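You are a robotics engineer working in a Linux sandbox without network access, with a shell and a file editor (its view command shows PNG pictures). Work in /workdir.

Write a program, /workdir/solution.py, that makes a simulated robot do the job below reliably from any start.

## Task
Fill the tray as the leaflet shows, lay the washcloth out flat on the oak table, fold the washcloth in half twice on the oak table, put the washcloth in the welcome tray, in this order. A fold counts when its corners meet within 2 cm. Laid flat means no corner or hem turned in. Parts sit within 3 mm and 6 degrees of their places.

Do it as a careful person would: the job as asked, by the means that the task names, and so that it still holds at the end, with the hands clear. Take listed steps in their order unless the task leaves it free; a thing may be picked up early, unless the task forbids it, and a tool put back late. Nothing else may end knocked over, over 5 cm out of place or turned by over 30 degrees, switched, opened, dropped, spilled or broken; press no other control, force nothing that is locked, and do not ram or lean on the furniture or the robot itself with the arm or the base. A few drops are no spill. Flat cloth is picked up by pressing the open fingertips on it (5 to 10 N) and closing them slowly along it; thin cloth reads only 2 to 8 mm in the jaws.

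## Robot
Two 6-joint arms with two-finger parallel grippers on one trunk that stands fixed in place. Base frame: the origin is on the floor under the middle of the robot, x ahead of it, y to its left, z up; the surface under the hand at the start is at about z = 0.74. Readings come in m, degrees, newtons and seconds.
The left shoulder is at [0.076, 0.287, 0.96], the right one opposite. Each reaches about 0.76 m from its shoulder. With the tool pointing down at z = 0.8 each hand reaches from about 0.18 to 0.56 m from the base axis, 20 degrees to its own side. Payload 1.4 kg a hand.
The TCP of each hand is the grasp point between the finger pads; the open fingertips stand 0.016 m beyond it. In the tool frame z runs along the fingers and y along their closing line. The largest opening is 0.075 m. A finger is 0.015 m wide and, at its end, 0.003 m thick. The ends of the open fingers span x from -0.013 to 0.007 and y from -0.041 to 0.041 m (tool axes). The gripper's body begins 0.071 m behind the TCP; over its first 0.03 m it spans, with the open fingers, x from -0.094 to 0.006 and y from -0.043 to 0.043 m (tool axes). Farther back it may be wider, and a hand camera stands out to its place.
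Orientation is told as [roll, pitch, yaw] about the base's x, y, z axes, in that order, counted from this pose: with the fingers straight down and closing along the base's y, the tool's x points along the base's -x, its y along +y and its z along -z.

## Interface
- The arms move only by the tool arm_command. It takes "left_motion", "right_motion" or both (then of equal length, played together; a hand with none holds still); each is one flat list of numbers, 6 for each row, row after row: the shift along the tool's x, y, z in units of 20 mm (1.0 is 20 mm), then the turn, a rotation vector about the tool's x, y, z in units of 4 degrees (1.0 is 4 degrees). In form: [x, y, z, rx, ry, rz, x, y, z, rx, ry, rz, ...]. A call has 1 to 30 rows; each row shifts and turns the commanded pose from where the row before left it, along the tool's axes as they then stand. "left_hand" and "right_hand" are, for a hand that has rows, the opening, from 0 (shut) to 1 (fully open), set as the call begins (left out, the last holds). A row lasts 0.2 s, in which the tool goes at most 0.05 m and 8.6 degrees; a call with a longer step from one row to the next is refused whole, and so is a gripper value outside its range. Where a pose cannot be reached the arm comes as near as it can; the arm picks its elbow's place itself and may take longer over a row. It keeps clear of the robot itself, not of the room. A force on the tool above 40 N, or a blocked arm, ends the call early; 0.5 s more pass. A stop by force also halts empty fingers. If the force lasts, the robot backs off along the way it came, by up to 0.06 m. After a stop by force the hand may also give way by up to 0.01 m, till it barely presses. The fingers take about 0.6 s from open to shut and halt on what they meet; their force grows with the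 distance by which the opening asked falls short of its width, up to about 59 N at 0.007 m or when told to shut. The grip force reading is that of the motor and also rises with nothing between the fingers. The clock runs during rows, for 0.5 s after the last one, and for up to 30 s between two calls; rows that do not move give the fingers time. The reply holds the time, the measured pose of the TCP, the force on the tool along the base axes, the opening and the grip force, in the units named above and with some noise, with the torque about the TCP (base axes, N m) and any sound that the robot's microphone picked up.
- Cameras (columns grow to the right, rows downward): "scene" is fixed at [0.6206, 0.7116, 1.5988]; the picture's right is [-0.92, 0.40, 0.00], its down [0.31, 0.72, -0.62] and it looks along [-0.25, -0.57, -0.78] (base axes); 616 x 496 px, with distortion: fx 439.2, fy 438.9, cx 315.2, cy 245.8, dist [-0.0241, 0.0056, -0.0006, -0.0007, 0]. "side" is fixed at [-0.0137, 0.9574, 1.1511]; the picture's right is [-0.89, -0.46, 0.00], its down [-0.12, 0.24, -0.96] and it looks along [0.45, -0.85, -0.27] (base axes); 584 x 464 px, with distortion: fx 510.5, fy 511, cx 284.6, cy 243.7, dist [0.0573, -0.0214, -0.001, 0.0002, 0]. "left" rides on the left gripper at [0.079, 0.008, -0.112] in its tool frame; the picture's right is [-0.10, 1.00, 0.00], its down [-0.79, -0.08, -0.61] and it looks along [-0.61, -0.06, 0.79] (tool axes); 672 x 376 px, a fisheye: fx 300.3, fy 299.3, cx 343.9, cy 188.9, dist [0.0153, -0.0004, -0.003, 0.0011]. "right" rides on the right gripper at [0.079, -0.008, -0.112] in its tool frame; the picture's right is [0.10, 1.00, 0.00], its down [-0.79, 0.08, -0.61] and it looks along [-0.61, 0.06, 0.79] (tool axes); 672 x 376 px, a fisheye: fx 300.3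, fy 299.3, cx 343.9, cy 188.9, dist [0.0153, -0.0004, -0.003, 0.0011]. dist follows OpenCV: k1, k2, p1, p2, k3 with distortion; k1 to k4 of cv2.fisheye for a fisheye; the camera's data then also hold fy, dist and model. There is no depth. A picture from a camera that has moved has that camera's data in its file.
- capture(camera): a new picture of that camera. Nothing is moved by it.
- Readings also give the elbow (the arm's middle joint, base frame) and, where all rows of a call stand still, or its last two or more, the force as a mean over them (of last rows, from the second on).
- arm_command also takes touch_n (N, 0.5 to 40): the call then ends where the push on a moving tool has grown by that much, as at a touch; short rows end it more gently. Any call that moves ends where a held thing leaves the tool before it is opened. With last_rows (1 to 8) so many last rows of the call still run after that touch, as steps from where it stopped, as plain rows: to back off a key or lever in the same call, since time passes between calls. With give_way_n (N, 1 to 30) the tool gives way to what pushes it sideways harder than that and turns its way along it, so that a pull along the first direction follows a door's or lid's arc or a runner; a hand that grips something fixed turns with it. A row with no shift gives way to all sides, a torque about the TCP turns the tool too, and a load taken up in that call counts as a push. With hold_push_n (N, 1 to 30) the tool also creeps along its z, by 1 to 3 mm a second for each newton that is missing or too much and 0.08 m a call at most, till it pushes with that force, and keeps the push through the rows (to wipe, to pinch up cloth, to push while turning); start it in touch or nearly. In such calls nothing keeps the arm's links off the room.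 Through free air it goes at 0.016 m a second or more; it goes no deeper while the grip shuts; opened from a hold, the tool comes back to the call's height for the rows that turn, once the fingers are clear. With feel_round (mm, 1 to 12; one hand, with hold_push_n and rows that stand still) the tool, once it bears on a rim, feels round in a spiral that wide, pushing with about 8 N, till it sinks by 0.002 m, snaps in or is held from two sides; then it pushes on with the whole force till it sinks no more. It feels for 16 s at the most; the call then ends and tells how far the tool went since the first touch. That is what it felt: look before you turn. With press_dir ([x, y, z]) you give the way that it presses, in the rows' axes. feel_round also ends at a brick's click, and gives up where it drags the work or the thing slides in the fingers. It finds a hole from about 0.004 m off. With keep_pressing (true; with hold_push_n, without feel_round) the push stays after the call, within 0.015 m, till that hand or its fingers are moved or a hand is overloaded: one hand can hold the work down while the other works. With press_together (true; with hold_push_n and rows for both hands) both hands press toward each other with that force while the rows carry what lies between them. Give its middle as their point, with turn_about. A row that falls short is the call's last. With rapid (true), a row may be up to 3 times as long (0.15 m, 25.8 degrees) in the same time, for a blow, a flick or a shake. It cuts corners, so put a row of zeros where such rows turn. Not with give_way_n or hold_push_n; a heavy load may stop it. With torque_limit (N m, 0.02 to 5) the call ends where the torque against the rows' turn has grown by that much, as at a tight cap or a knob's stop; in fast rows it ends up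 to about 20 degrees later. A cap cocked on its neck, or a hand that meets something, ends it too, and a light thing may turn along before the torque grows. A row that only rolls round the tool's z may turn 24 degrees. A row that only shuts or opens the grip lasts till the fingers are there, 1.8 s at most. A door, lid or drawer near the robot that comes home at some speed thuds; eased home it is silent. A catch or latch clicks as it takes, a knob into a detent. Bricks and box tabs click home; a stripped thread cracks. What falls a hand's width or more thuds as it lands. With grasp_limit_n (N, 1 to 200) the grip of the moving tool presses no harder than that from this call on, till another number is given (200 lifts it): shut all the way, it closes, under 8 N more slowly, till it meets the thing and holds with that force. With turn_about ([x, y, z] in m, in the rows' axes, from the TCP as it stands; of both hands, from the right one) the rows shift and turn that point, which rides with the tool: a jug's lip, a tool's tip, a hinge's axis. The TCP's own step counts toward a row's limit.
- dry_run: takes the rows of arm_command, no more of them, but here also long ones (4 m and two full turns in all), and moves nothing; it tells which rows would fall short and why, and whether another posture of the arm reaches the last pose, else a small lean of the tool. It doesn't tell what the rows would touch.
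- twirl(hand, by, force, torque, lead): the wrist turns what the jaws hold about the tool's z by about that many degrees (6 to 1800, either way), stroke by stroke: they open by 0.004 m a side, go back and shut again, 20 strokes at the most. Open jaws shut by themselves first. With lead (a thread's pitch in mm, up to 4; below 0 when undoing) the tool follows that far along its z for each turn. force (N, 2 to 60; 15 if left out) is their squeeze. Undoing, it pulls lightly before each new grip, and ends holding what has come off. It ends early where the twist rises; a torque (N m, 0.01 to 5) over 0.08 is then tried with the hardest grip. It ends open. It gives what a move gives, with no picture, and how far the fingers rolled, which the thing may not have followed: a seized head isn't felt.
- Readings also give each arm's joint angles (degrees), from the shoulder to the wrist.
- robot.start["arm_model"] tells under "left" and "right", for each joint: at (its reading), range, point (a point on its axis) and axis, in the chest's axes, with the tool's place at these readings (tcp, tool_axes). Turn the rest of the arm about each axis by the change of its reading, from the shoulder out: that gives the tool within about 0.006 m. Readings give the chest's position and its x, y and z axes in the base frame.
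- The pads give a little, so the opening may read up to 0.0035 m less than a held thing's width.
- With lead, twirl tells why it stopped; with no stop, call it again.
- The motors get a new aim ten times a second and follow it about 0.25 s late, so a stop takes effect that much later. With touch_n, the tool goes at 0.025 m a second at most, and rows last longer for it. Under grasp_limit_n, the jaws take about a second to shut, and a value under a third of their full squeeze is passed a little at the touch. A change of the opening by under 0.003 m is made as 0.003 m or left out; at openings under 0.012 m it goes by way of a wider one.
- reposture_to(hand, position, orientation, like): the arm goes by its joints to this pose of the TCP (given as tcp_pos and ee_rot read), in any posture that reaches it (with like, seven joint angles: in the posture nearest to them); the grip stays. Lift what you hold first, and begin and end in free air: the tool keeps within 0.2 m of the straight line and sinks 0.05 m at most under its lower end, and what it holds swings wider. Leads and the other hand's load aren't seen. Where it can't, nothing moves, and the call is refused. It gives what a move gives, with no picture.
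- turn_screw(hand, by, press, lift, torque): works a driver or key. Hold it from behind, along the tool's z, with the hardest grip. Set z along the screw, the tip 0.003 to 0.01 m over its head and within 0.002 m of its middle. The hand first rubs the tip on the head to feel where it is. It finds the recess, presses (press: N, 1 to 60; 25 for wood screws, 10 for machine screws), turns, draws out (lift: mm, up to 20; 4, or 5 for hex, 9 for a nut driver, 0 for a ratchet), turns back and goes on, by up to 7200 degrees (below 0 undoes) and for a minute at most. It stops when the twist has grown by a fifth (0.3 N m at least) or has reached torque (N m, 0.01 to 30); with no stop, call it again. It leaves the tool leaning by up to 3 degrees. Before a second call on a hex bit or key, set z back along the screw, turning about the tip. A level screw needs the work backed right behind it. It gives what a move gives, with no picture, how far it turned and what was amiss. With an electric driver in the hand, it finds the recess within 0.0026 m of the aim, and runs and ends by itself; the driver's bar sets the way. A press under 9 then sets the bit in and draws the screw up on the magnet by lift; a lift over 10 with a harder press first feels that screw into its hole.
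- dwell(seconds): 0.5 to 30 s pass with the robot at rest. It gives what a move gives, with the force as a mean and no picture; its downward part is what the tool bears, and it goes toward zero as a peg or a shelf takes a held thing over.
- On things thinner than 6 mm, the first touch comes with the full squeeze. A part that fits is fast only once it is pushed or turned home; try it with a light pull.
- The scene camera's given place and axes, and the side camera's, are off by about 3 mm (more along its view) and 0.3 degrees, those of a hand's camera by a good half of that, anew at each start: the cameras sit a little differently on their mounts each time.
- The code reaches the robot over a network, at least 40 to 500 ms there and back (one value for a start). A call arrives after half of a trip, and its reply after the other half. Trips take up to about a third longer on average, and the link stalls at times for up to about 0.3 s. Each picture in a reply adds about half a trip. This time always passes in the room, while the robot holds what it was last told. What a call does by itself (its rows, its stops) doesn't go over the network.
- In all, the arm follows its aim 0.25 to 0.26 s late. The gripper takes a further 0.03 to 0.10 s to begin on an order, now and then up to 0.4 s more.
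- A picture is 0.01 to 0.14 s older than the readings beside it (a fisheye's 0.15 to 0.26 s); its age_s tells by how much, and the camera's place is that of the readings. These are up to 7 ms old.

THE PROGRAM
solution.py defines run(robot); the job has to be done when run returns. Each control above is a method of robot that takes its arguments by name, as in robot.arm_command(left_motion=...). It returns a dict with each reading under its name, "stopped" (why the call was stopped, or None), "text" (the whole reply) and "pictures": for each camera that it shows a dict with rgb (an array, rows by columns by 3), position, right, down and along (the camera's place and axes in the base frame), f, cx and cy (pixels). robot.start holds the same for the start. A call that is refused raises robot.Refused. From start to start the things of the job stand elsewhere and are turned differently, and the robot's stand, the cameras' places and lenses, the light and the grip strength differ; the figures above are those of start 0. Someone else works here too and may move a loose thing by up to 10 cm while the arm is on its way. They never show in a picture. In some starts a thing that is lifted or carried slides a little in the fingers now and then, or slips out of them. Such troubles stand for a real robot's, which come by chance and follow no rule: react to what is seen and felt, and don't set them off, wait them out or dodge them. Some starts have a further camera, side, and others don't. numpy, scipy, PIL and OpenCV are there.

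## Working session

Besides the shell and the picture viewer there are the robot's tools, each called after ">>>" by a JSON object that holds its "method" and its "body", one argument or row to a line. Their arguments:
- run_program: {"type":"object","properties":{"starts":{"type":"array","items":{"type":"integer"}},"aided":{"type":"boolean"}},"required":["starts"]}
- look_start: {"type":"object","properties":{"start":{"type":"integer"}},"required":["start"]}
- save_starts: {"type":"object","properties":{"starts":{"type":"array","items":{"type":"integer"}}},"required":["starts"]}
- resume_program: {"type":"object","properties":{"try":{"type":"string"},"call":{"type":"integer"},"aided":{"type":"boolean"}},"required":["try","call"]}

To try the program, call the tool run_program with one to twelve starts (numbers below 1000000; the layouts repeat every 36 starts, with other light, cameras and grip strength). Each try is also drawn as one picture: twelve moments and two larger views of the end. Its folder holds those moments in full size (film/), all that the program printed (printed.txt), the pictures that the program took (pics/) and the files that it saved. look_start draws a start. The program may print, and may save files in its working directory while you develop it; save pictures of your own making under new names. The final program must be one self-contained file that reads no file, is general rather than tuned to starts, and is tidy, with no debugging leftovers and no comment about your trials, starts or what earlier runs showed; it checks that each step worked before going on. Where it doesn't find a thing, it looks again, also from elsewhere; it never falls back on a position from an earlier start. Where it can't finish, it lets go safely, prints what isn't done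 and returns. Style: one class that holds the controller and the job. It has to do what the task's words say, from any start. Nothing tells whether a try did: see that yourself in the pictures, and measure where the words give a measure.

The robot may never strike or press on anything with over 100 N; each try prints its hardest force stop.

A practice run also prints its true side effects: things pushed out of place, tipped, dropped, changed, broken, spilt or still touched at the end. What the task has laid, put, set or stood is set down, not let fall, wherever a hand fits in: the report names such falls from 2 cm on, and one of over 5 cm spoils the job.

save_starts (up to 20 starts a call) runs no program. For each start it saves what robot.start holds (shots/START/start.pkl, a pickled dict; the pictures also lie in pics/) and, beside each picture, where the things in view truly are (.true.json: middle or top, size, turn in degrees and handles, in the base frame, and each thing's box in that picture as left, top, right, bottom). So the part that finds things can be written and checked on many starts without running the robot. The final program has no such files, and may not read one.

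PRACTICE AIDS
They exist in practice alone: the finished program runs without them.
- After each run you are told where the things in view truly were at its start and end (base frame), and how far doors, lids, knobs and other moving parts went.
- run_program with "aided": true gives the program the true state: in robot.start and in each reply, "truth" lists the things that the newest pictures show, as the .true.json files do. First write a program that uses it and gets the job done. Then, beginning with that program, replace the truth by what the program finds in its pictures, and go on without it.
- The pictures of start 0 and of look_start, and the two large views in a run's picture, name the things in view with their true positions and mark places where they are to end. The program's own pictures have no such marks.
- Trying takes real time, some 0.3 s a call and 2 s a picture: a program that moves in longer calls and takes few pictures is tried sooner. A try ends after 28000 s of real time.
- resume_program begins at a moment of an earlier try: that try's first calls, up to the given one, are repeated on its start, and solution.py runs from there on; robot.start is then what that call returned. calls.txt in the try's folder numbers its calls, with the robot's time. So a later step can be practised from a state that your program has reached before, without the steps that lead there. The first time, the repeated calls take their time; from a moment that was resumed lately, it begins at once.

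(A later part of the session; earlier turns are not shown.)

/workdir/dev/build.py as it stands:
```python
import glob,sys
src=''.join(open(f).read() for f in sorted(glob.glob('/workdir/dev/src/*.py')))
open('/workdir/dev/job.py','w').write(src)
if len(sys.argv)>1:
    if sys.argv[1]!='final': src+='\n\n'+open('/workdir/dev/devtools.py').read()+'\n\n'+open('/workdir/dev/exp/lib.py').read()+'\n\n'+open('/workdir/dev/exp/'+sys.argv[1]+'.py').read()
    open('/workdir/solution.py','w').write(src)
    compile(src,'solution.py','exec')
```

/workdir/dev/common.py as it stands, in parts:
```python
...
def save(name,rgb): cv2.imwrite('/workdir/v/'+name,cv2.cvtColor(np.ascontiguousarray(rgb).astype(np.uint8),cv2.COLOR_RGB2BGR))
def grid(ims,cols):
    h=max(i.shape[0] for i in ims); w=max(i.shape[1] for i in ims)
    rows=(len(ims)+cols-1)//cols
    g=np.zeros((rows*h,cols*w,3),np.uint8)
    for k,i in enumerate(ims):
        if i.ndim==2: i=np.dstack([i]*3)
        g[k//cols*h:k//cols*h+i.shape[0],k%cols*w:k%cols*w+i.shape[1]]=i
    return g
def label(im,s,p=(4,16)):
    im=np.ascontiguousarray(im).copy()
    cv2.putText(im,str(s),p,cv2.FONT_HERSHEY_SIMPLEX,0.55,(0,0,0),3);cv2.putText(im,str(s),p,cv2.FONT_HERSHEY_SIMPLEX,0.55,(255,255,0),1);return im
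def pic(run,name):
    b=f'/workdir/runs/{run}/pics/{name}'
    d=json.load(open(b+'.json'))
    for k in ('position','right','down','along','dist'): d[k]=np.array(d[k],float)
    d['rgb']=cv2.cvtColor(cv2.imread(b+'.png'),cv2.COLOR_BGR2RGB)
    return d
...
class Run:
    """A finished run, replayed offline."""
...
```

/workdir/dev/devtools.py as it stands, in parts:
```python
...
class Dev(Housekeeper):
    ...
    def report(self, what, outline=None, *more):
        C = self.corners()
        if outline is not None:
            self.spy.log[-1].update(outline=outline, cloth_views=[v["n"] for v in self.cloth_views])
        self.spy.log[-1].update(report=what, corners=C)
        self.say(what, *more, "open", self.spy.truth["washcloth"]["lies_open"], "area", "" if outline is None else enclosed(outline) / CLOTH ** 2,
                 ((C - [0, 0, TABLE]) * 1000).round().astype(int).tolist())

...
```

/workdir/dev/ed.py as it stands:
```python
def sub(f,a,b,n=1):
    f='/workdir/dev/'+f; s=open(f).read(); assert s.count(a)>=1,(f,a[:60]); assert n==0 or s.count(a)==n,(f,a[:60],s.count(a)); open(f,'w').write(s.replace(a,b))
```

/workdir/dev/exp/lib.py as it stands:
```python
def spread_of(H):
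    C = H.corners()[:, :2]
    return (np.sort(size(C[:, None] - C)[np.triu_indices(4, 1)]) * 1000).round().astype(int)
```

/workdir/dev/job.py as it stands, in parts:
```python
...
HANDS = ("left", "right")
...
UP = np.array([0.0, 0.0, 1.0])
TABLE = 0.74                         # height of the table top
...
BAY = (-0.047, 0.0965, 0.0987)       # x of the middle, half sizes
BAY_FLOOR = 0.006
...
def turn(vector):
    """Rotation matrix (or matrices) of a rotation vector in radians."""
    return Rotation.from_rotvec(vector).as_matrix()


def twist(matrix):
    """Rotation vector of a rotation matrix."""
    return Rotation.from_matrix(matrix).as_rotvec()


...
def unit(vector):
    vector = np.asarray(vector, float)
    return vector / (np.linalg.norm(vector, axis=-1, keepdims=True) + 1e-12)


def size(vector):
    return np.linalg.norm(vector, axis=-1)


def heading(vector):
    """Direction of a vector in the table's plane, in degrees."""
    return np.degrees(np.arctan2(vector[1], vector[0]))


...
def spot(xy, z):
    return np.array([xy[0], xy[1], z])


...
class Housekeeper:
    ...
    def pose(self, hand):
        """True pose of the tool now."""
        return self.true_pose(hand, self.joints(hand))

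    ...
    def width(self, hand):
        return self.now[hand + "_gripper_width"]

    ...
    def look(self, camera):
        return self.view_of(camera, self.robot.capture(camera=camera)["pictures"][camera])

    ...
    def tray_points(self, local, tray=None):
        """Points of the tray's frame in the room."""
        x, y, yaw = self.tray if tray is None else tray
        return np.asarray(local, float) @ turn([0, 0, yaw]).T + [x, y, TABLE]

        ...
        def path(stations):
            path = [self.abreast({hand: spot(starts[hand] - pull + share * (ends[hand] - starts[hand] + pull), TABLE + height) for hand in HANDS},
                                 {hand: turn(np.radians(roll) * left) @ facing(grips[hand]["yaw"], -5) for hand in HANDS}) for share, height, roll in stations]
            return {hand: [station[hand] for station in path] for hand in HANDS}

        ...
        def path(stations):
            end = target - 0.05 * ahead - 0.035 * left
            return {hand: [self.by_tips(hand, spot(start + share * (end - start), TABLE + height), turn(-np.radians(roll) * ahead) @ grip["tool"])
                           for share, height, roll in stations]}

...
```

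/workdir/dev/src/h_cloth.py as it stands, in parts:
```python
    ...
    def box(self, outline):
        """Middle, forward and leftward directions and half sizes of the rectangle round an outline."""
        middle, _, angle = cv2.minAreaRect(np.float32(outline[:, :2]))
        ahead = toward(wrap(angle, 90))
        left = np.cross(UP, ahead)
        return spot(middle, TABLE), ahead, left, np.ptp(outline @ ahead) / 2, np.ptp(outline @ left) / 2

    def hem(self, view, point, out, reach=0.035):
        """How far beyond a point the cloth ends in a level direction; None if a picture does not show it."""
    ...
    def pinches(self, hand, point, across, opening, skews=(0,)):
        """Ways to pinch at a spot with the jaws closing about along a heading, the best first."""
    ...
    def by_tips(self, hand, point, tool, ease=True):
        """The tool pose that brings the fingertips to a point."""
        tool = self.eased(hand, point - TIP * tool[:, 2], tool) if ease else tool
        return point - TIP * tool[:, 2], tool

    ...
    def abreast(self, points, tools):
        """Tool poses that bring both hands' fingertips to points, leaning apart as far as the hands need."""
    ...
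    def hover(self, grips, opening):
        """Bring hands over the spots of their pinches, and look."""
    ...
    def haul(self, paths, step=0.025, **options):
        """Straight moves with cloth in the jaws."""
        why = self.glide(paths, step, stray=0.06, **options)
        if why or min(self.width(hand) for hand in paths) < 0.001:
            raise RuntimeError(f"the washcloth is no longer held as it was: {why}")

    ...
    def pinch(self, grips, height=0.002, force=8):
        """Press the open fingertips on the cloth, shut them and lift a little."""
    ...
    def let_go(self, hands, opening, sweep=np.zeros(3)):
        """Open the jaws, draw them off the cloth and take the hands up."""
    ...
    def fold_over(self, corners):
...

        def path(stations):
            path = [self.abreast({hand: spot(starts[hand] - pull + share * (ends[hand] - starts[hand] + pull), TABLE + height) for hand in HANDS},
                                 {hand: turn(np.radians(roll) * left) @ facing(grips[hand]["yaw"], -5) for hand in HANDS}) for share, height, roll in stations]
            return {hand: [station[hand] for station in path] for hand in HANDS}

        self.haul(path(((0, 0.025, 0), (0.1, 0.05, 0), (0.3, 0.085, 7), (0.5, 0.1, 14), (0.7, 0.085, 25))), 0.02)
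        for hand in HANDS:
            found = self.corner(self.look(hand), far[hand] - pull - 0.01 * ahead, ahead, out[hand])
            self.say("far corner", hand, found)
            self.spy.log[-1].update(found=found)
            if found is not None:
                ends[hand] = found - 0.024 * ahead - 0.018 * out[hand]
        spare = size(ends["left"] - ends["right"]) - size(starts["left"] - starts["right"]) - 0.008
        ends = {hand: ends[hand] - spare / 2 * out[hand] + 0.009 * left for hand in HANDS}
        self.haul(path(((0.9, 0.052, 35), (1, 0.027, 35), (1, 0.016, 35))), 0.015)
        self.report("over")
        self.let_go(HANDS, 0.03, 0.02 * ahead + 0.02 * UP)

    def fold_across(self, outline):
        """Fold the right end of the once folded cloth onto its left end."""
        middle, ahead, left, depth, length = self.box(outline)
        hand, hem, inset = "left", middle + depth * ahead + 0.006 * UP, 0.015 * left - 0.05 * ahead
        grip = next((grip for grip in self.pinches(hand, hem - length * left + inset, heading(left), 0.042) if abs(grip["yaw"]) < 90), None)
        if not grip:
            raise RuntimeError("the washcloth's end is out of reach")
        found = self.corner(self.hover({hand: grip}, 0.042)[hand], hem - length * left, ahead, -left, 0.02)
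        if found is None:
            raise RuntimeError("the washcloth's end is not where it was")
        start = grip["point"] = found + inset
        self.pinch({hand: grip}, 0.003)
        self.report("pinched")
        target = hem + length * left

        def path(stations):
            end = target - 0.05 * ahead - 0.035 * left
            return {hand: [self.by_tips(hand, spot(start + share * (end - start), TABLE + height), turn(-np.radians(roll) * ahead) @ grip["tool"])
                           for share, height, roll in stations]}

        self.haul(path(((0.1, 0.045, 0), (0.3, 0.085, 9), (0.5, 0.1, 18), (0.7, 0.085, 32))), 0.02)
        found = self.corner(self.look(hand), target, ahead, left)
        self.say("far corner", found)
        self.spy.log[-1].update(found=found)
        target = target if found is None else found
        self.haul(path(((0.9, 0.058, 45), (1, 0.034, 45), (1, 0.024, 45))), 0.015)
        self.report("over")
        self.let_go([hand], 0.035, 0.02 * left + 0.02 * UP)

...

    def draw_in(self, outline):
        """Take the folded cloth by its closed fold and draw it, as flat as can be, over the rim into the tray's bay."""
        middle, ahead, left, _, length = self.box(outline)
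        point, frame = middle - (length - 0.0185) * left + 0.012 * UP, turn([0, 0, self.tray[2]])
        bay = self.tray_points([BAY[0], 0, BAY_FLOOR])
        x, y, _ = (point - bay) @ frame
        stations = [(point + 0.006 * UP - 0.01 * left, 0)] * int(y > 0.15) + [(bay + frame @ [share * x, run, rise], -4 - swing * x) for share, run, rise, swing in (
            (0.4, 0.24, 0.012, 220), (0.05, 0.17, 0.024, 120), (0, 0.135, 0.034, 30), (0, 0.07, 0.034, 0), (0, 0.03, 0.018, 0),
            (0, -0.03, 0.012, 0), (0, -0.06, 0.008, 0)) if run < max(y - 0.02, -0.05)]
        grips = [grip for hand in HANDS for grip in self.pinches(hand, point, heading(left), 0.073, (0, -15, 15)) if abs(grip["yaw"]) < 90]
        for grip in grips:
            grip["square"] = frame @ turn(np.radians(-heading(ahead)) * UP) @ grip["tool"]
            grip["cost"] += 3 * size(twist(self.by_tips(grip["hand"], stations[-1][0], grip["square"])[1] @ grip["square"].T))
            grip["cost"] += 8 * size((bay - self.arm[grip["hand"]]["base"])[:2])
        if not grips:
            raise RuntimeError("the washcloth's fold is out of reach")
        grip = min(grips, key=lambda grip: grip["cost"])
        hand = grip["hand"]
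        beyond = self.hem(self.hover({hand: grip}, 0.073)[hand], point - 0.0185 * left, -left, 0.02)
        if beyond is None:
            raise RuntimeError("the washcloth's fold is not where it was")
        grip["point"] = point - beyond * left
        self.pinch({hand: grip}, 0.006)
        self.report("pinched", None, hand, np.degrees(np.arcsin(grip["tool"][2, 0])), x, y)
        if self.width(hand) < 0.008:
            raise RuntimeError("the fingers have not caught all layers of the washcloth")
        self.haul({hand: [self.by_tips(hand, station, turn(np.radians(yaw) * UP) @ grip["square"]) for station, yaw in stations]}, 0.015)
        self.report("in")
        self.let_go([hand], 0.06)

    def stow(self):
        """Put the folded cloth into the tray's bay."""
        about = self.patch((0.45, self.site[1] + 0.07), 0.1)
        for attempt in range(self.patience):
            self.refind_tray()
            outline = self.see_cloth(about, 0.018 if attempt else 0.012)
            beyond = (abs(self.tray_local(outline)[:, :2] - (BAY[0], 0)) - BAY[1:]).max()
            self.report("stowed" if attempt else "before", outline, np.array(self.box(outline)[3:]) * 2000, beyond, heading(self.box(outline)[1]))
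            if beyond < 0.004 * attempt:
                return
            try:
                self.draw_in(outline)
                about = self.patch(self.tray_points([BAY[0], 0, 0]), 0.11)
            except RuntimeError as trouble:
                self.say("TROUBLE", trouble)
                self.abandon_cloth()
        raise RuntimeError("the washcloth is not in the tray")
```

```bash
cd /workdir/dev; cat > fs2.py <<'EOF'
import sys
from common import *
import job as jb
rows=[]
f=lambda v:'%3.0f %3.0f'%tuple(v[:2]); g=lambda v:'%3.0f %3.0f %2.0f'%tuple(v)
print('   NR-FR | tip-FR(flat) | held FR-tip  NR-tip w | found-FL | over tip-FL roll pitch | final FR-tip NR-tip | FL moved | FR-FL NR-FL NL-FL')
for d in sorted(sum([glob.glob(f'/workdir/runs/{a}_*') for a in sys.argv[1].split(',')],[])):
    if not os.path.exists(d+'/log.pkl'): continue
    R=Run(os.path.basename(d)); H=R.H; L=R.log
    reps=[e for e in L if 'report' in e]
    def tip(n,h='left'):
        e=[e for e in L if e['n']<n and 'pose' in e][-1]; p,Rr=e['pose'][h]; return p+.016*Rr[:,2],Rr,e['reply'][h+'_gripper_width']
    for k,e in enumerate(reps):
        if e['tag']=='fold2' and e['report']=='pinched' and k+2<len(reps) and reps[k+1]['report']=='over':
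            F=reps[k-1]['corners']; o=np.argsort(F[:,1]); o=np.r_[o[:2][np.argsort(F[o[:2],2])],o[2:][np.argsort(F[o[2:],2])]]
            F=F[o]; le=jb.unit(jb.spot(F[2]-F[0],0)); M=np.array([np.cross(le,jb.UP),le,jb.UP])*1000
            P,O,E=(reps[k+i]['corners'][o] for i in range(3))
            fo=[x['found'] for x in L if e['n']<x['n']<reps[k+1]['n'] and 'found' in x][0]
            t0=tip(e['n']-1)[0]; t1,_,w=tip(e['n']); t2,R2,w2=tip(reps[k+1]['n'])
            r=[M@x for x in (F[1]-F[0],t0-F[0],P[0]-t1,P[1]-t1,fo-O[2] if fo is not None else np.full(3,np.nan),t2-O[2],E[0]-t2,E[1]-t2,E[2]-O[2],E[0]-E[2],E[1]-E[2],E[3]-E[2])]
            rows.append(r)
            print(f"{R.name.split('start')[1]:>3}",f(r[0]),'|',g(r[1]),'|',g(r[2]),g(r[3]),'%.1f'%(w*1000),'|',f(r[4]),'|',g(r[5]),'%3.0f %3.0f'%tuple(np.degrees(np.arcsin(R2[1::-1,2]))),'|',f(r[6]),f(r[7]),'|',f(r[8]),'|',f(r[9]),',',f(r[10]),',',f(r[11]))
A=np.array(rows)
for nm,fn in (('mean',np.nanmean),('sd',np.nanstd)): print(nm,' | '.join(f(x) for x in fn(A,0)))
EOF
python3 fs2.py 034; python3 fs1.py 034
```

```text
   NR-FR | tip-FR(flat) | held FR-tip  NR-tip w | found-FL | over tip-FL roll pitch | final FR-tip NR-tip | FL moved | FR-FL NR-FL NL-FL
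  0   1  15 | -41  20 -0 |  26 -20 -9  41 -10 11 5.2 |   7  11 | -44 -23 19 -41  14 |  41  21  46  21 |   1  -0 |  -4  -2 ,   1  -1 ,  -2   5
  1  10  11 | -32  24  1 |  24  -3  7  26   2 39 5.2 |  22   2 | -27 -31 19 -41  23 |  29  27  36  40 |  -0   2 |   1  -6 ,   9   7 ,  12   5
 11  13  15 | -27  32 -0 |  12 -21 -7  37 -14  9 6.4 |  11   9 | -38 -30 25 -34  32 |  16  22  36  36 |   0   0 | -22  -7 ,  -2   6 ,   2   7
 12  20  14 | -24  29  2 |  16 -12 -6  41  -6 10 5.4 |  19   5 | -30 -26 23 -44   2 |  27  21  43  26 |   0   0 |  -4  -5 ,  13  -1 ,  17  -2
 16  10  13 | -37  25  1 |  23 -14 -1  32  -2 30 4.8 |   2  12 | -46 -24 16 -40  25 |  28  20  40  31 |   0   0 | -18  -4 ,  -6   7 ,  -8   8
 17  24  22 | -27  37  0 |  20 -18 -11  43 -12 19 7.5 |  -0  19 | -47 -20 20 -39  21 |  20  40  43  38 |   0   0 | -27  19 ,  -4  17 ,  -9  14
 19  -0   7 | -47  16 -0 |  39 -16 10  39  -2 21 4.2 |  14   4 | -35 -31 19 -41  18 |  45  10  41  22 |   0   0 |   9 -21 ,   5  -9 ,   7   3
 23  14  18 | -25  34  4 |   9 -31 -15  28 -20  2 6.5 |  14  12 | -33 -22 27 -37  30 |  32  26  37  34 |  -0   1 |  -0   3 ,   5  11 ,   4   9
 24  15  16 | -31  23  0 |  19 -21 -13  44  -6  9 4.1 |  -5  13 | -55 -26 22 -42  15 |  38  15  45  23 |   0   0 | -17 -10 , -11  -3 ,  -6  10
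 28  -0   4 | -44  24  2 |  31 -23 -5  34 -18  8 5.9 |  24   3 | -24 -33 25 -38  29 |  46  13  43  32 |   0   0 |  22 -20 ,  19  -1 ,   9  -2
 33  19  12 | -30  28  4 |  20 -15 -11  45 -10 15 7.8 |   6  11 | -44 -28 22 -41  17 |  32  21  48  30 |  -0   1 | -12  -7 ,   4   1 ,   2   6
 34  20  11 | -19  31  2 |  15 -10 -7  38  -5 26 7.5 |  21  12 | -26 -26 23 -38  30 |  20  24  36  36 |  -1   2 |  -5  -4 ,  11   9 ,   5   8
mean  12  13 | -32  27 |  21 -17 |  37  -8 |  11   9 | -38 -27 |  31  22 |  41  31 |  -0   0 |  -6  -5 |   4   4 |   3   6
sd   8   4 |   8   6 |   8   7 |   6   6 |   9   5 |   9   4 |   9   7 |   4   6 |   0   1 |  13  10 |   8   7 |   8   5
       pinch tip-corner | held corner-tip w | found-true | over tip-bottom z roll | over corner-tip | final corner-tip | bottom moved | miss
l   0  14 -19 -2 |  -3  14 -1 2.4 |  -2  -0 | -28  -8 15  15 |  -5  13 -1 |  24  14 |  -1   0 |  -3   5 15
l   1  14 -20 -7 |  -1  18  1 5.2 |   0   2 | -24  -9  6  10 |  -0  18  0 |  35  15 |   1   1 |  10   5 13
l  11  12 -21  0 | -12  15  3 3.4 |  -1  -1 | -23 -12 17  17 | -13  10 -2 |  21  18 |   0   0 |  -3   6 16
l  12  11 -17 -1 |  -2  11 -2 2.9 |  -1   3 | -28  -9 16  15 |  -4   9 -4 |  42   7 |  -2   2 |  16  -4 13
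l  16   8 -18 -3 |  -1  11  4 2.0 |   1   3 | -21  -8  9  13 |  -1   7  2 |  14  17 |   0   0 |  -7   9  0
l  17  13 -21 -6 |  -5  18 -6 3.2 |  -1   2 | -27 -11 12  15 |  -9  15 -5 |  14  25 |   0   1 | -13  13 13
l  19  19 -25 -7 |  -7  17  7 4.4 |   3  -0 | -18 -11 15  16 |  -7  14 -1 |  24  13 |  -0  -1 |   5   4 15
l  23  14 -18  1 |   2  12 -3 3.3 |  -2   3 | -27  -6 17  14 |   1  10 -4 |  26  15 |  -2  -0 |   1   9 16
l  24  10 -18 -7 |  -4   8 11 1.4 |  -0   2 | -24  -4 17  10 |  -1   8 13 |  18  14 |  -1  -0 |  -5  10  6
l  28  14 -17 -0 |   1  11 -1 5.0 |  -0  -0 | -24 -10 19  14 |   1   9 -3 |  32   9 |   0   0 |   8  -1 14
l  33  14 -19 -7 |   4  14  8 2.7 |  -2   3 | -26  -8 15  15 |   5  15  6 |  27  13 |  -1  -0 |   2   5  7
l  34  16 -15 -10 |   1  16 -1 4.8 |  -1   1 | -26  -7 16  14 |   1  14 -2 |  30  16 |   0   0 |   5   8  9
mean  13 -19 |  -2  14 |  -1   1 | -25  -9 |  -3  12 |  26  15 |  -1   0 |   1   6
sd   3   2 |   4   3 |   1   1 |   3   2 |   5   3 |   8   4 |   1   1 |   8   4
r   0  14  18  1 |   1 -15 -1 2.4 |   2  -3 | -24  25 18  -2 |   0 -12 -7 |  24 -11 |  -0  -1 |   1  15  8
r   1  16  21 -3 |  -2 -21  1 4.1 |   3   1 | -25  33 16   6 |  -4 -19  1 |  34 -22 |  -1  -0 |  10  11 13
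r  11  18  18  2 |   1 -16 -5 3.4 |   1  -1 | -24  25 17   6 |   1 -16 -3 |  36  -9 |   0   1 |  12  15 10
r  12  18  17 -3 |  -3 -11  7 3.5 |   6   1 | -19  28 17   1 |  -4 -11  2 |  39 -14 |   0   0 |  20  14 11
r  16  15  19 -3 |   1 -17  1 5.3 |   4   2 | -20  30 14  10 |  -2 -18 -6 |  30 -17 |   0   0 |  10  13 13
r  17  17  17 -2 |  -1 -17  0 4.9 |  -2  -6 | -25  26 13  -2 |  -1 -14 -4 |  48  -7 |  -2  -3 |  25  21  7
r  19  13  18 -3 |   0 -13  1 2.4 |   7   1 | -19  31 16   2 |  -2 -12  1 |  18 -24 |  -1   0 |  -0   7  8
r  23  17  20 -2 |   1 -15  0 5.0 |   2  -1 | -21  28 15   5 |   0 -13  1 |  36 -11 |   1   0 |  15  17  7
r  24  14  15 -5 |   1 -15  1 4.8 |   5   2 | -19  29 18   5 |   0 -13 -4 |  34 -13 |   0   0 |  15  16 13
r  28  15  19  1 |  -1 -11  4 2.3 |  -0  -3 | -21  23 18   9 |  -2 -12  2 |  20 -19 |  -1  -0 |  -0   4  7
r  33  14  16 -3 |  -0 -15 -1 5.1 |   4  -1 | -18  25 18   5 |  -3 -16 -5 |  37 -14 |   0  -1 |  19  12  9
r  34  15  22 -3 |  -4 -21  2 5.1 |   2  -1 | -24  29 17   5 |  -5 -20 -1 |  43 -18 |  -1  -0 |  20  11 11
mean  15  18 |  -0 -16 |   3  -1 | -22  28 |  -2 -15 |  33 -15 |  -0  -0 |  12  13
sd   2   2 |   2   3 |   3   2 |   3   3 |   2   3 |   9   5 |   1   1 |   8   4
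```

```bash
cd /workdir/dev; cat > t55.py <<'EOF'
import sys
from common import *
import job as jb
ims=[]
for d in sorted(glob.glob(f'/workdir/runs/034_*'))[:4]:
    R=Run(os.path.basename(d)); H=R.H; L=R.log
    for e in L:
        if 'found' in e: ims.append(label(cv2.resize(pic(R.name,e['file'])['rgb'][:290],None,fx=.7,fy=.7,interpolation=cv2.INTER_AREA),f"{R.name[9:]} {e['tag']} {e['camera']}"))
save('a.png',grid(ims[:12],3))
EOF
python3 t55.py
```

```text
(no output)
```

View /workdir/v/a.png

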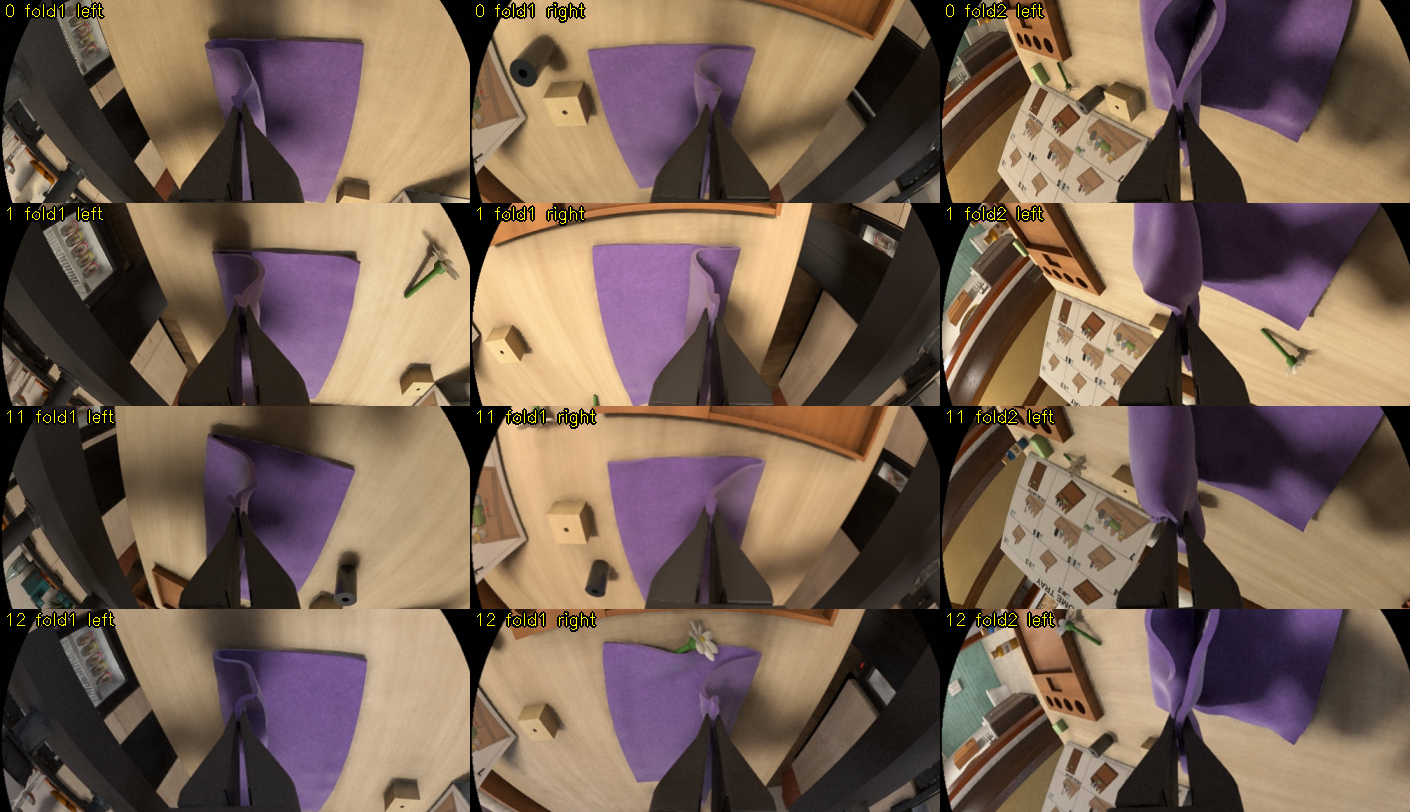

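```bash
cd /workdir/dev; cat ed.py; grep -n "def floor" -A8 src/*.py; grep -n "def strain" -A22 src/*.py; grep -n "def retreat" -A8 src/*.py; grep -n "def clear_pose" -A14 src/*.py; grep -n "def withdraw" -A22 src/*.py;  grep -n "def refind_tray" -A25 src/*.py
```

```text
def sub(f,a,b,n=1):
    f='/workdir/dev/'+f; s=open(f).read(); assert s.count(a)>=1,(f,a[:60]); assert n==0 or s.count(a)==n,(f,a[:60],s.count(a)); open(f,'w').write(s.replace(a,b))
src/f_find.py:155:    def floor(self, xy):
src/f_find.py-156-        """Height of the table, the tray's top or the bay's floor at a spot."""
src/f_find.py-157-        local = self.tray_local(spot(xy, TABLE))
src/f_find.py-158-        if (abs(local[:2] - (BAY[0], 0)) < BAY[1:]).all():
src/f_find.py-159-            return TABLE + BAY_FLOOR
src/f_find.py-160-        return TABLE + TRAY_TOP * (abs(local[:2]) < TRAY_HALF).all()
src/f_find.py-161-
src/f_find.py-162-    @staticmethod
src/f_find.py-163-    def attitudes(name, fallen):
src/g_parts.py:147:    def strain(self, hand, places, tools, opening, skip):
src/g_parts.py-148-        """Cost of tool poses at the table, with the way there and up; infinite where they cannot be had."""
src/g_parts.py-149-        shifts = np.stack([0 * places, 0.025 * self.retreat(tools), 0.05 * self.retreat(tools), 0 * places + 0.04 * UP])
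src/g_parts.py-150-        q = self.joints_for(hand, places + shifts, np.broadcast_to(tools, (4,) + tools.shape))
src/g_parts.py-151-        slack = self.slack(hand, q).min(0)
src/g_parts.py-152-        cost = np.where(slack > 2.5, 1.5 * ramp(slack, 14, 2) ** 2 + (q[0, :, 4] - np.pi / 2) ** 2 + 0.1 * abs(q[0, :, 5]), np.inf)
src/g_parts.py-153-        for width in np.unique(opening[np.isfinite(cost)]):
src/g_parts.py-154-            some = np.isfinite(cost) & (opening == width)
src/g_parts.py-155-            room = self.room(hand, q[:3, some], width, [*skip, "arm"], low=True).min(0)
src/g_parts.py-156-            cost[some] += np.where(room > 0.001, 2 * ramp(room, 0.015, 0) ** 2, np.inf)
src/g_parts.py-157-        return cost + 2 * ramp(tools[:, 2, 0], -0.7, -0.92)
src/g_parts.py-158-
src/g_parts.py-159-    def plan(self, name, targets, hands=HANDS, final=False):
src/g_parts.py-160-        """The easiest grasp that takes a part to one of these (place, axes, cost); None if none does."""
src/g_parts.py-161-        place, axes = self.things[name]["place"], self.things[name]["axes"]
src/g_parts.py-162-        places, tools, widths, openings, costs = self.grasps(name, final)
src/g_parts.py-163-        ends, turns, extras = (np.array(column) for column in zip(*targets))
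src/g_parts.py-164-        changes, best, planting = turns @ axes.T, dict(cost=np.inf), name == "flower" and final
src/g_parts.py-165-        for hand in hands:
src/g_parts.py-166-            taking = costs + self.strain(hand, places, tools, openings, [name])
src/g_parts.py-167-            good = np.argsort(taking)[:min(250, np.isfinite(taking).sum())]
src/g_parts.py-168-            if len(good):
src/g_parts.py-169-                g, t = (index.ravel() for index in np.meshgrid(good, np.arange(len(targets))))
src/g_parts.py:143:    def retreat(tools):
src/g_parts.py-144-        """The direction in which a tool comes to a grasp and leaves it."""
src/g_parts.py-145-        return unit(0.35 * UP - tools[..., 2])
src/g_parts.py-146-
src/g_parts.py-147-    def strain(self, hand, places, tools, opening, skip):
src/g_parts.py-148-        """Cost of tool poses at the table, with the way there and up; infinite where they cannot be had."""
src/g_parts.py-149-        shifts = np.stack([0 * places, 0.025 * self.retreat(tools), 0.05 * self.retreat(tools), 0 * places + 0.04 * UP])
src/g_parts.py-150-        q = self.joints_for(hand, places + shifts, np.broadcast_to(tools, (4,) + tools.shape))
src/g_parts.py-151-        slack = self.slack(hand, q).min(0)
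src/g_parts.py:217:    def clear_pose(self, hand, place, axes, way=UP, below=0.0):
src/g_parts.py-218-        """The first pose along a way from this one in which the hand and its load are above the clutter."""
src/g_parts.py-219-        for far in np.arange(0.05, 0.3, 0.01):
src/g_parts.py-220-            there = place + far * way
src/g_parts.py-221-            if there[2] - max(below, 0.03) > TABLE + CLUTTER + 0.005:
src/g_parts.py-222-                tool = self.eased(hand, there, axes, JAW)
src/g_parts.py-223-                if self.room(hand, self.joints_for(hand, there, tool), JAW, ["arm"]) > 0.01:
src/g_parts.py-224-                    return there, tool
src/g_parts.py-225-        raise RuntimeError(f"no room over the table for the {hand} hand")
src/g_parts.py-226-
src/g_parts.py-227-    def take(self, plan):
src/g_parts.py-228-        """Grasp and lift a part as planned; False, with the hand clear again, if it is not where it was thought to be."""
src/g_parts.py-229-        name, hand = plan["name"], plan["hand"]
src/g_parts.py-230-
src/g_parts.py-231-        def grasp():
src/g_parts.py:349:    def withdraw(self, hands=HANDS):
src/g_parts.py-350-        """Take empty hands above the clutter, by way of a step aside if they are in each other's way."""
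src/g_parts.py-351-        for hand in hands:
src/g_parts.py-352-            for _ in range(3):
src/g_parts.py-353-                try:
src/g_parts.py-354-                    self.rise(hand)
src/g_parts.py-355-                    break
src/g_parts.py-356-                except RuntimeError:
src/g_parts.py-357-                    place, tool = self.goal(hand)
src/g_parts.py-358-                    place = place + [0.015 * np.sign(0.4 - place[0]), -0.03 * self.arm[hand]["side"], 0.015]
src/g_parts.py-359-                    self.move(hand, place, self.eased(hand, place, tool))
src/g_parts.py-360-
src/g_parts.py-361-    def set_down(self, plan, watch=True):
src/g_parts.py-362-        """Stand or lay the held part on a level face."""
src/g_parts.py-363-        hand, name = plan["hand"], plan["name"]
src/g_parts.py-364-        self.carry(hand, *self.tool_for(plan["place"], plan["axes"], plan["then"]), watch)
src/g_parts.py-365-        place, tool = self.tool_for(plan["place"], plan["axes"], plan["then"])
src/g_parts.py-366-        self.steer(hand, [(place + 0.03 * UP, tool), (place + 0.015 * UP, tool), (place + 0.006 * UP, tool)], 0.025)
src/g_parts.py-367-        self.sink(hand, self.pose(hand)[0][2] - place[2] + 0.002)
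src/g_parts.py-368-        view = self.release()
src/g_parts.py-369-        self.note(name, spot(self.things[name]["place"], plan["place"][2]), plan["axes"])
src/g_parts.py-370-        self.track(view, name)
src/g_parts.py-371-
src/g_parts.py:72:    def refind_tray(self):
src/g_parts.py-73-        """Look at the whole tray, which may have been moved."""
src/g_parts.py-74-        views = []
src/g_parts.py-75-        for _ in range(4):
src/g_parts.py-76-            view = self.observe(HANDS, self.patch(self.tray, 0.17), 0.36, 15, views)
src/g_parts.py-77-            if view is not None:
src/g_parts.py-78-                views.append(view)
src/g_parts.py-79-                if self.track_tray(view, np.zeros(3), 2):
src/g_parts.py-80-                    return
src/g_parts.py-81-                known, rough = self.tray, self.spot_tray(view)
src/g_parts.py-82-                self.tray = known if rough is None else rough
src/g_parts.py-83-                if self.track_tray(view, np.zeros(3), 4):
src/g_parts.py-84-                    return
src/g_parts.py-85-                self.tray = known
src/g_parts.py-86-        raise RuntimeError("the tray cannot be made out")
src/g_parts.py-87-
src/g_parts.py-88-    def seat(self, name):
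src/g_parts.py-89-        """The pose that a part is to have in the tray."""
src/g_parts.py-90-        return self.tray_points(PARTS[name]["seat"]), turn([0, 0, self.tray[2] + np.pi / 2])
src/g_parts.py-91-
src/g_parts.py-92-    # ------------------------------------------------------------------ planning grasps
src/g_parts.py-93-
src/g_parts.py-94-    def grasps(self, name, final):
src/g_parts.py-95-        """Tool places and axes with which a part can be taken as it rests, its widths, the openings, and costs.
src/g_parts.py-96-
src/g_parts.py-97-        A flower is held by its head for the vase and by its stem to be laid elsewhere. Skewed jaws turn a part as they shut.
```

```bash
cd /workdir/dev; cp -r src src_ctx9a; python3 - <<'EOF'
from ed import sub
f='src/h_cloth.py'
sub(f,'''        def path(stations):
            path = [self.abreast({hand: spot(starts[hand] - pull + share * (ends[hand] - starts[hand] + pull), TABLE + height) for hand in HANDS},
''','''        def path(stations):
            path = [self.abreast({hand: spot(starts[hand] - pull + share * (ends[hand] - starts[hand] + pull), TABLE + height) for hand in HANDS},
''')
sub(f,'''                ends[hand] = found - 0.024 * ahead - 0.018 * out[hand]
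        spare = size(ends["left"] - ends["right"]) - size(starts["left"] - starts["right"]) - 0.008
        ends = {hand: ends[hand] - spare / 2 * out[hand] + 0.009 * left for hand in HANDS}
        self.haul(path(((0.9, 0.052, 35), (1, 0.027, 35), (1, 0.016, 35))), 0.015)
        self.report("over")
''','''                ends[hand] = found - (0.015 + 4 * min(self.width(hand), 0.005)) * ahead - 0.018 * out[hand]
        spare = size(ends["left"] - ends["right"]) - size(starts["left"] - starts["right"]) - 0.008
        ends = {hand: ends[hand] - spare / 2 * out[hand] + 0.007 * left for hand in HANDS}
        self.haul(path(((0.85, 0.055, 35), (0.94, 0.028, 35))), 0.015)
        [self.look(hand) for hand in HANDS]
        self.report("short")
        self.haul(path(((1, 0.025, 35), (1, 0.016, 35))), 0.01)
        [self.look(hand) for hand in HANDS]
        self.report("over")
''')
sub(f,'''        self.haul(path(((0.9, 0.058, 45), (1, 0.034, 45), (1, 0.024, 45))), 0.015)
        self.report("over")
''','''        self.haul(path(((0.85, 0.062, 45), (0.94, 0.036, 45))), 0.015)
        self.look(hand)
        self.report("short")
        self.haul(path(((1, 0.033, 45), (1, 0.024, 45))), 0.01)
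        self.look(hand)
        self.report("over")
''')
a=open(f).read(); i=a.index('    def draw_in'); j=a.index('    def stow')
a=a[:i]+'''    def draw_in(self, outline):
        """Take the folded cloth by its closed fold and draw it over the rim into the tray's bay.

        The hand leans back over the cloth on the way, which keeps the layers from sliding on each other.
        """
        middle, ahead, left, _, length = self.box(outline)
        point, frame = middle - (length - 0.0185) * left + 0.012 * UP, turn([0, 0, self.tray[2]])
        bay = self.tray_points([BAY[0], 0, BAY_FLOOR])
        x, y, _ = (point - bay) @ frame
        stations = [(point + 0.012 * UP - 0.01 * left, 0, 10)] * int(y > 0.15) + [(bay + frame @ [share * x, run, rise], -swing * x, 40) for share, run, rise, swing in (
            (0.4, 0.24, 0.04, 180), (0.05, 0.17, 0.058, 100), (0, 0.12, 0.06, 20), (0, 0.05, 0.052, 0), (0, -0.01, 0.03, 0),
            (0, -0.04, 0.015, 0)) if run < max(y - 0.02, -0.03)]

        def poses(grip):
            square = turn(np.radians(-heading(ahead)) * UP) @ grip["tool"]
            return [(station, frame @ turn(np.radians(yaw) * UP) @ turn([-np.radians(roll), 0, 0]) @ square) for station, yaw, roll in stations]

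        grips = [grip for hand in HANDS for grip in self.pinches(hand, point, heading(left), 0.073, (0, -15, 15)) if abs(grip["yaw"]) < 90]
        for grip in grips:
            station, tool = poses(grip)[-1]
            grip["cost"] += 6 * size(twist(self.by_tips(grip["hand"], station, tool)[1] @ tool.T)) + 8 * size((bay - self.arm[grip["hand"]]["base"])[:2])
        if not grips:
            raise RuntimeError("the washcloth's fold is out of reach")
        grip = min(grips, key=lambda grip: grip["cost"])
        hand = grip["hand"]
        beyond = self.hem(self.hover({hand: grip}, 0.073)[hand], point - 0.0185 * left, -left, 0.02)
        if beyond is None:
            raise RuntimeError("the washcloth's fold is not where it was")
        grip["point"] = point - beyond * left
        self.pinch({hand: grip}, 0.006)
        self.report("pinched", None, hand, np.degrees(np.arcsin(grip["tool"][2, 0])), x, y)
        if self.width(hand) < 0.008:
            raise RuntimeError("the fingers have not caught all layers of the washcloth")
        self.haul({hand: [self.by_tips(hand, *pose) for pose in poses(grip)]}, 0.015)
        self.report("in", None, np.degrees(twist(self.pose(hand)[1] @ poses(grip)[-1][1].T)).round())
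        self.let_go([hand], 0.06)

'''+a[j:]
open(f,'w').write(a)
EOF
python3 build.py cloth
```

```text
(no output)
```

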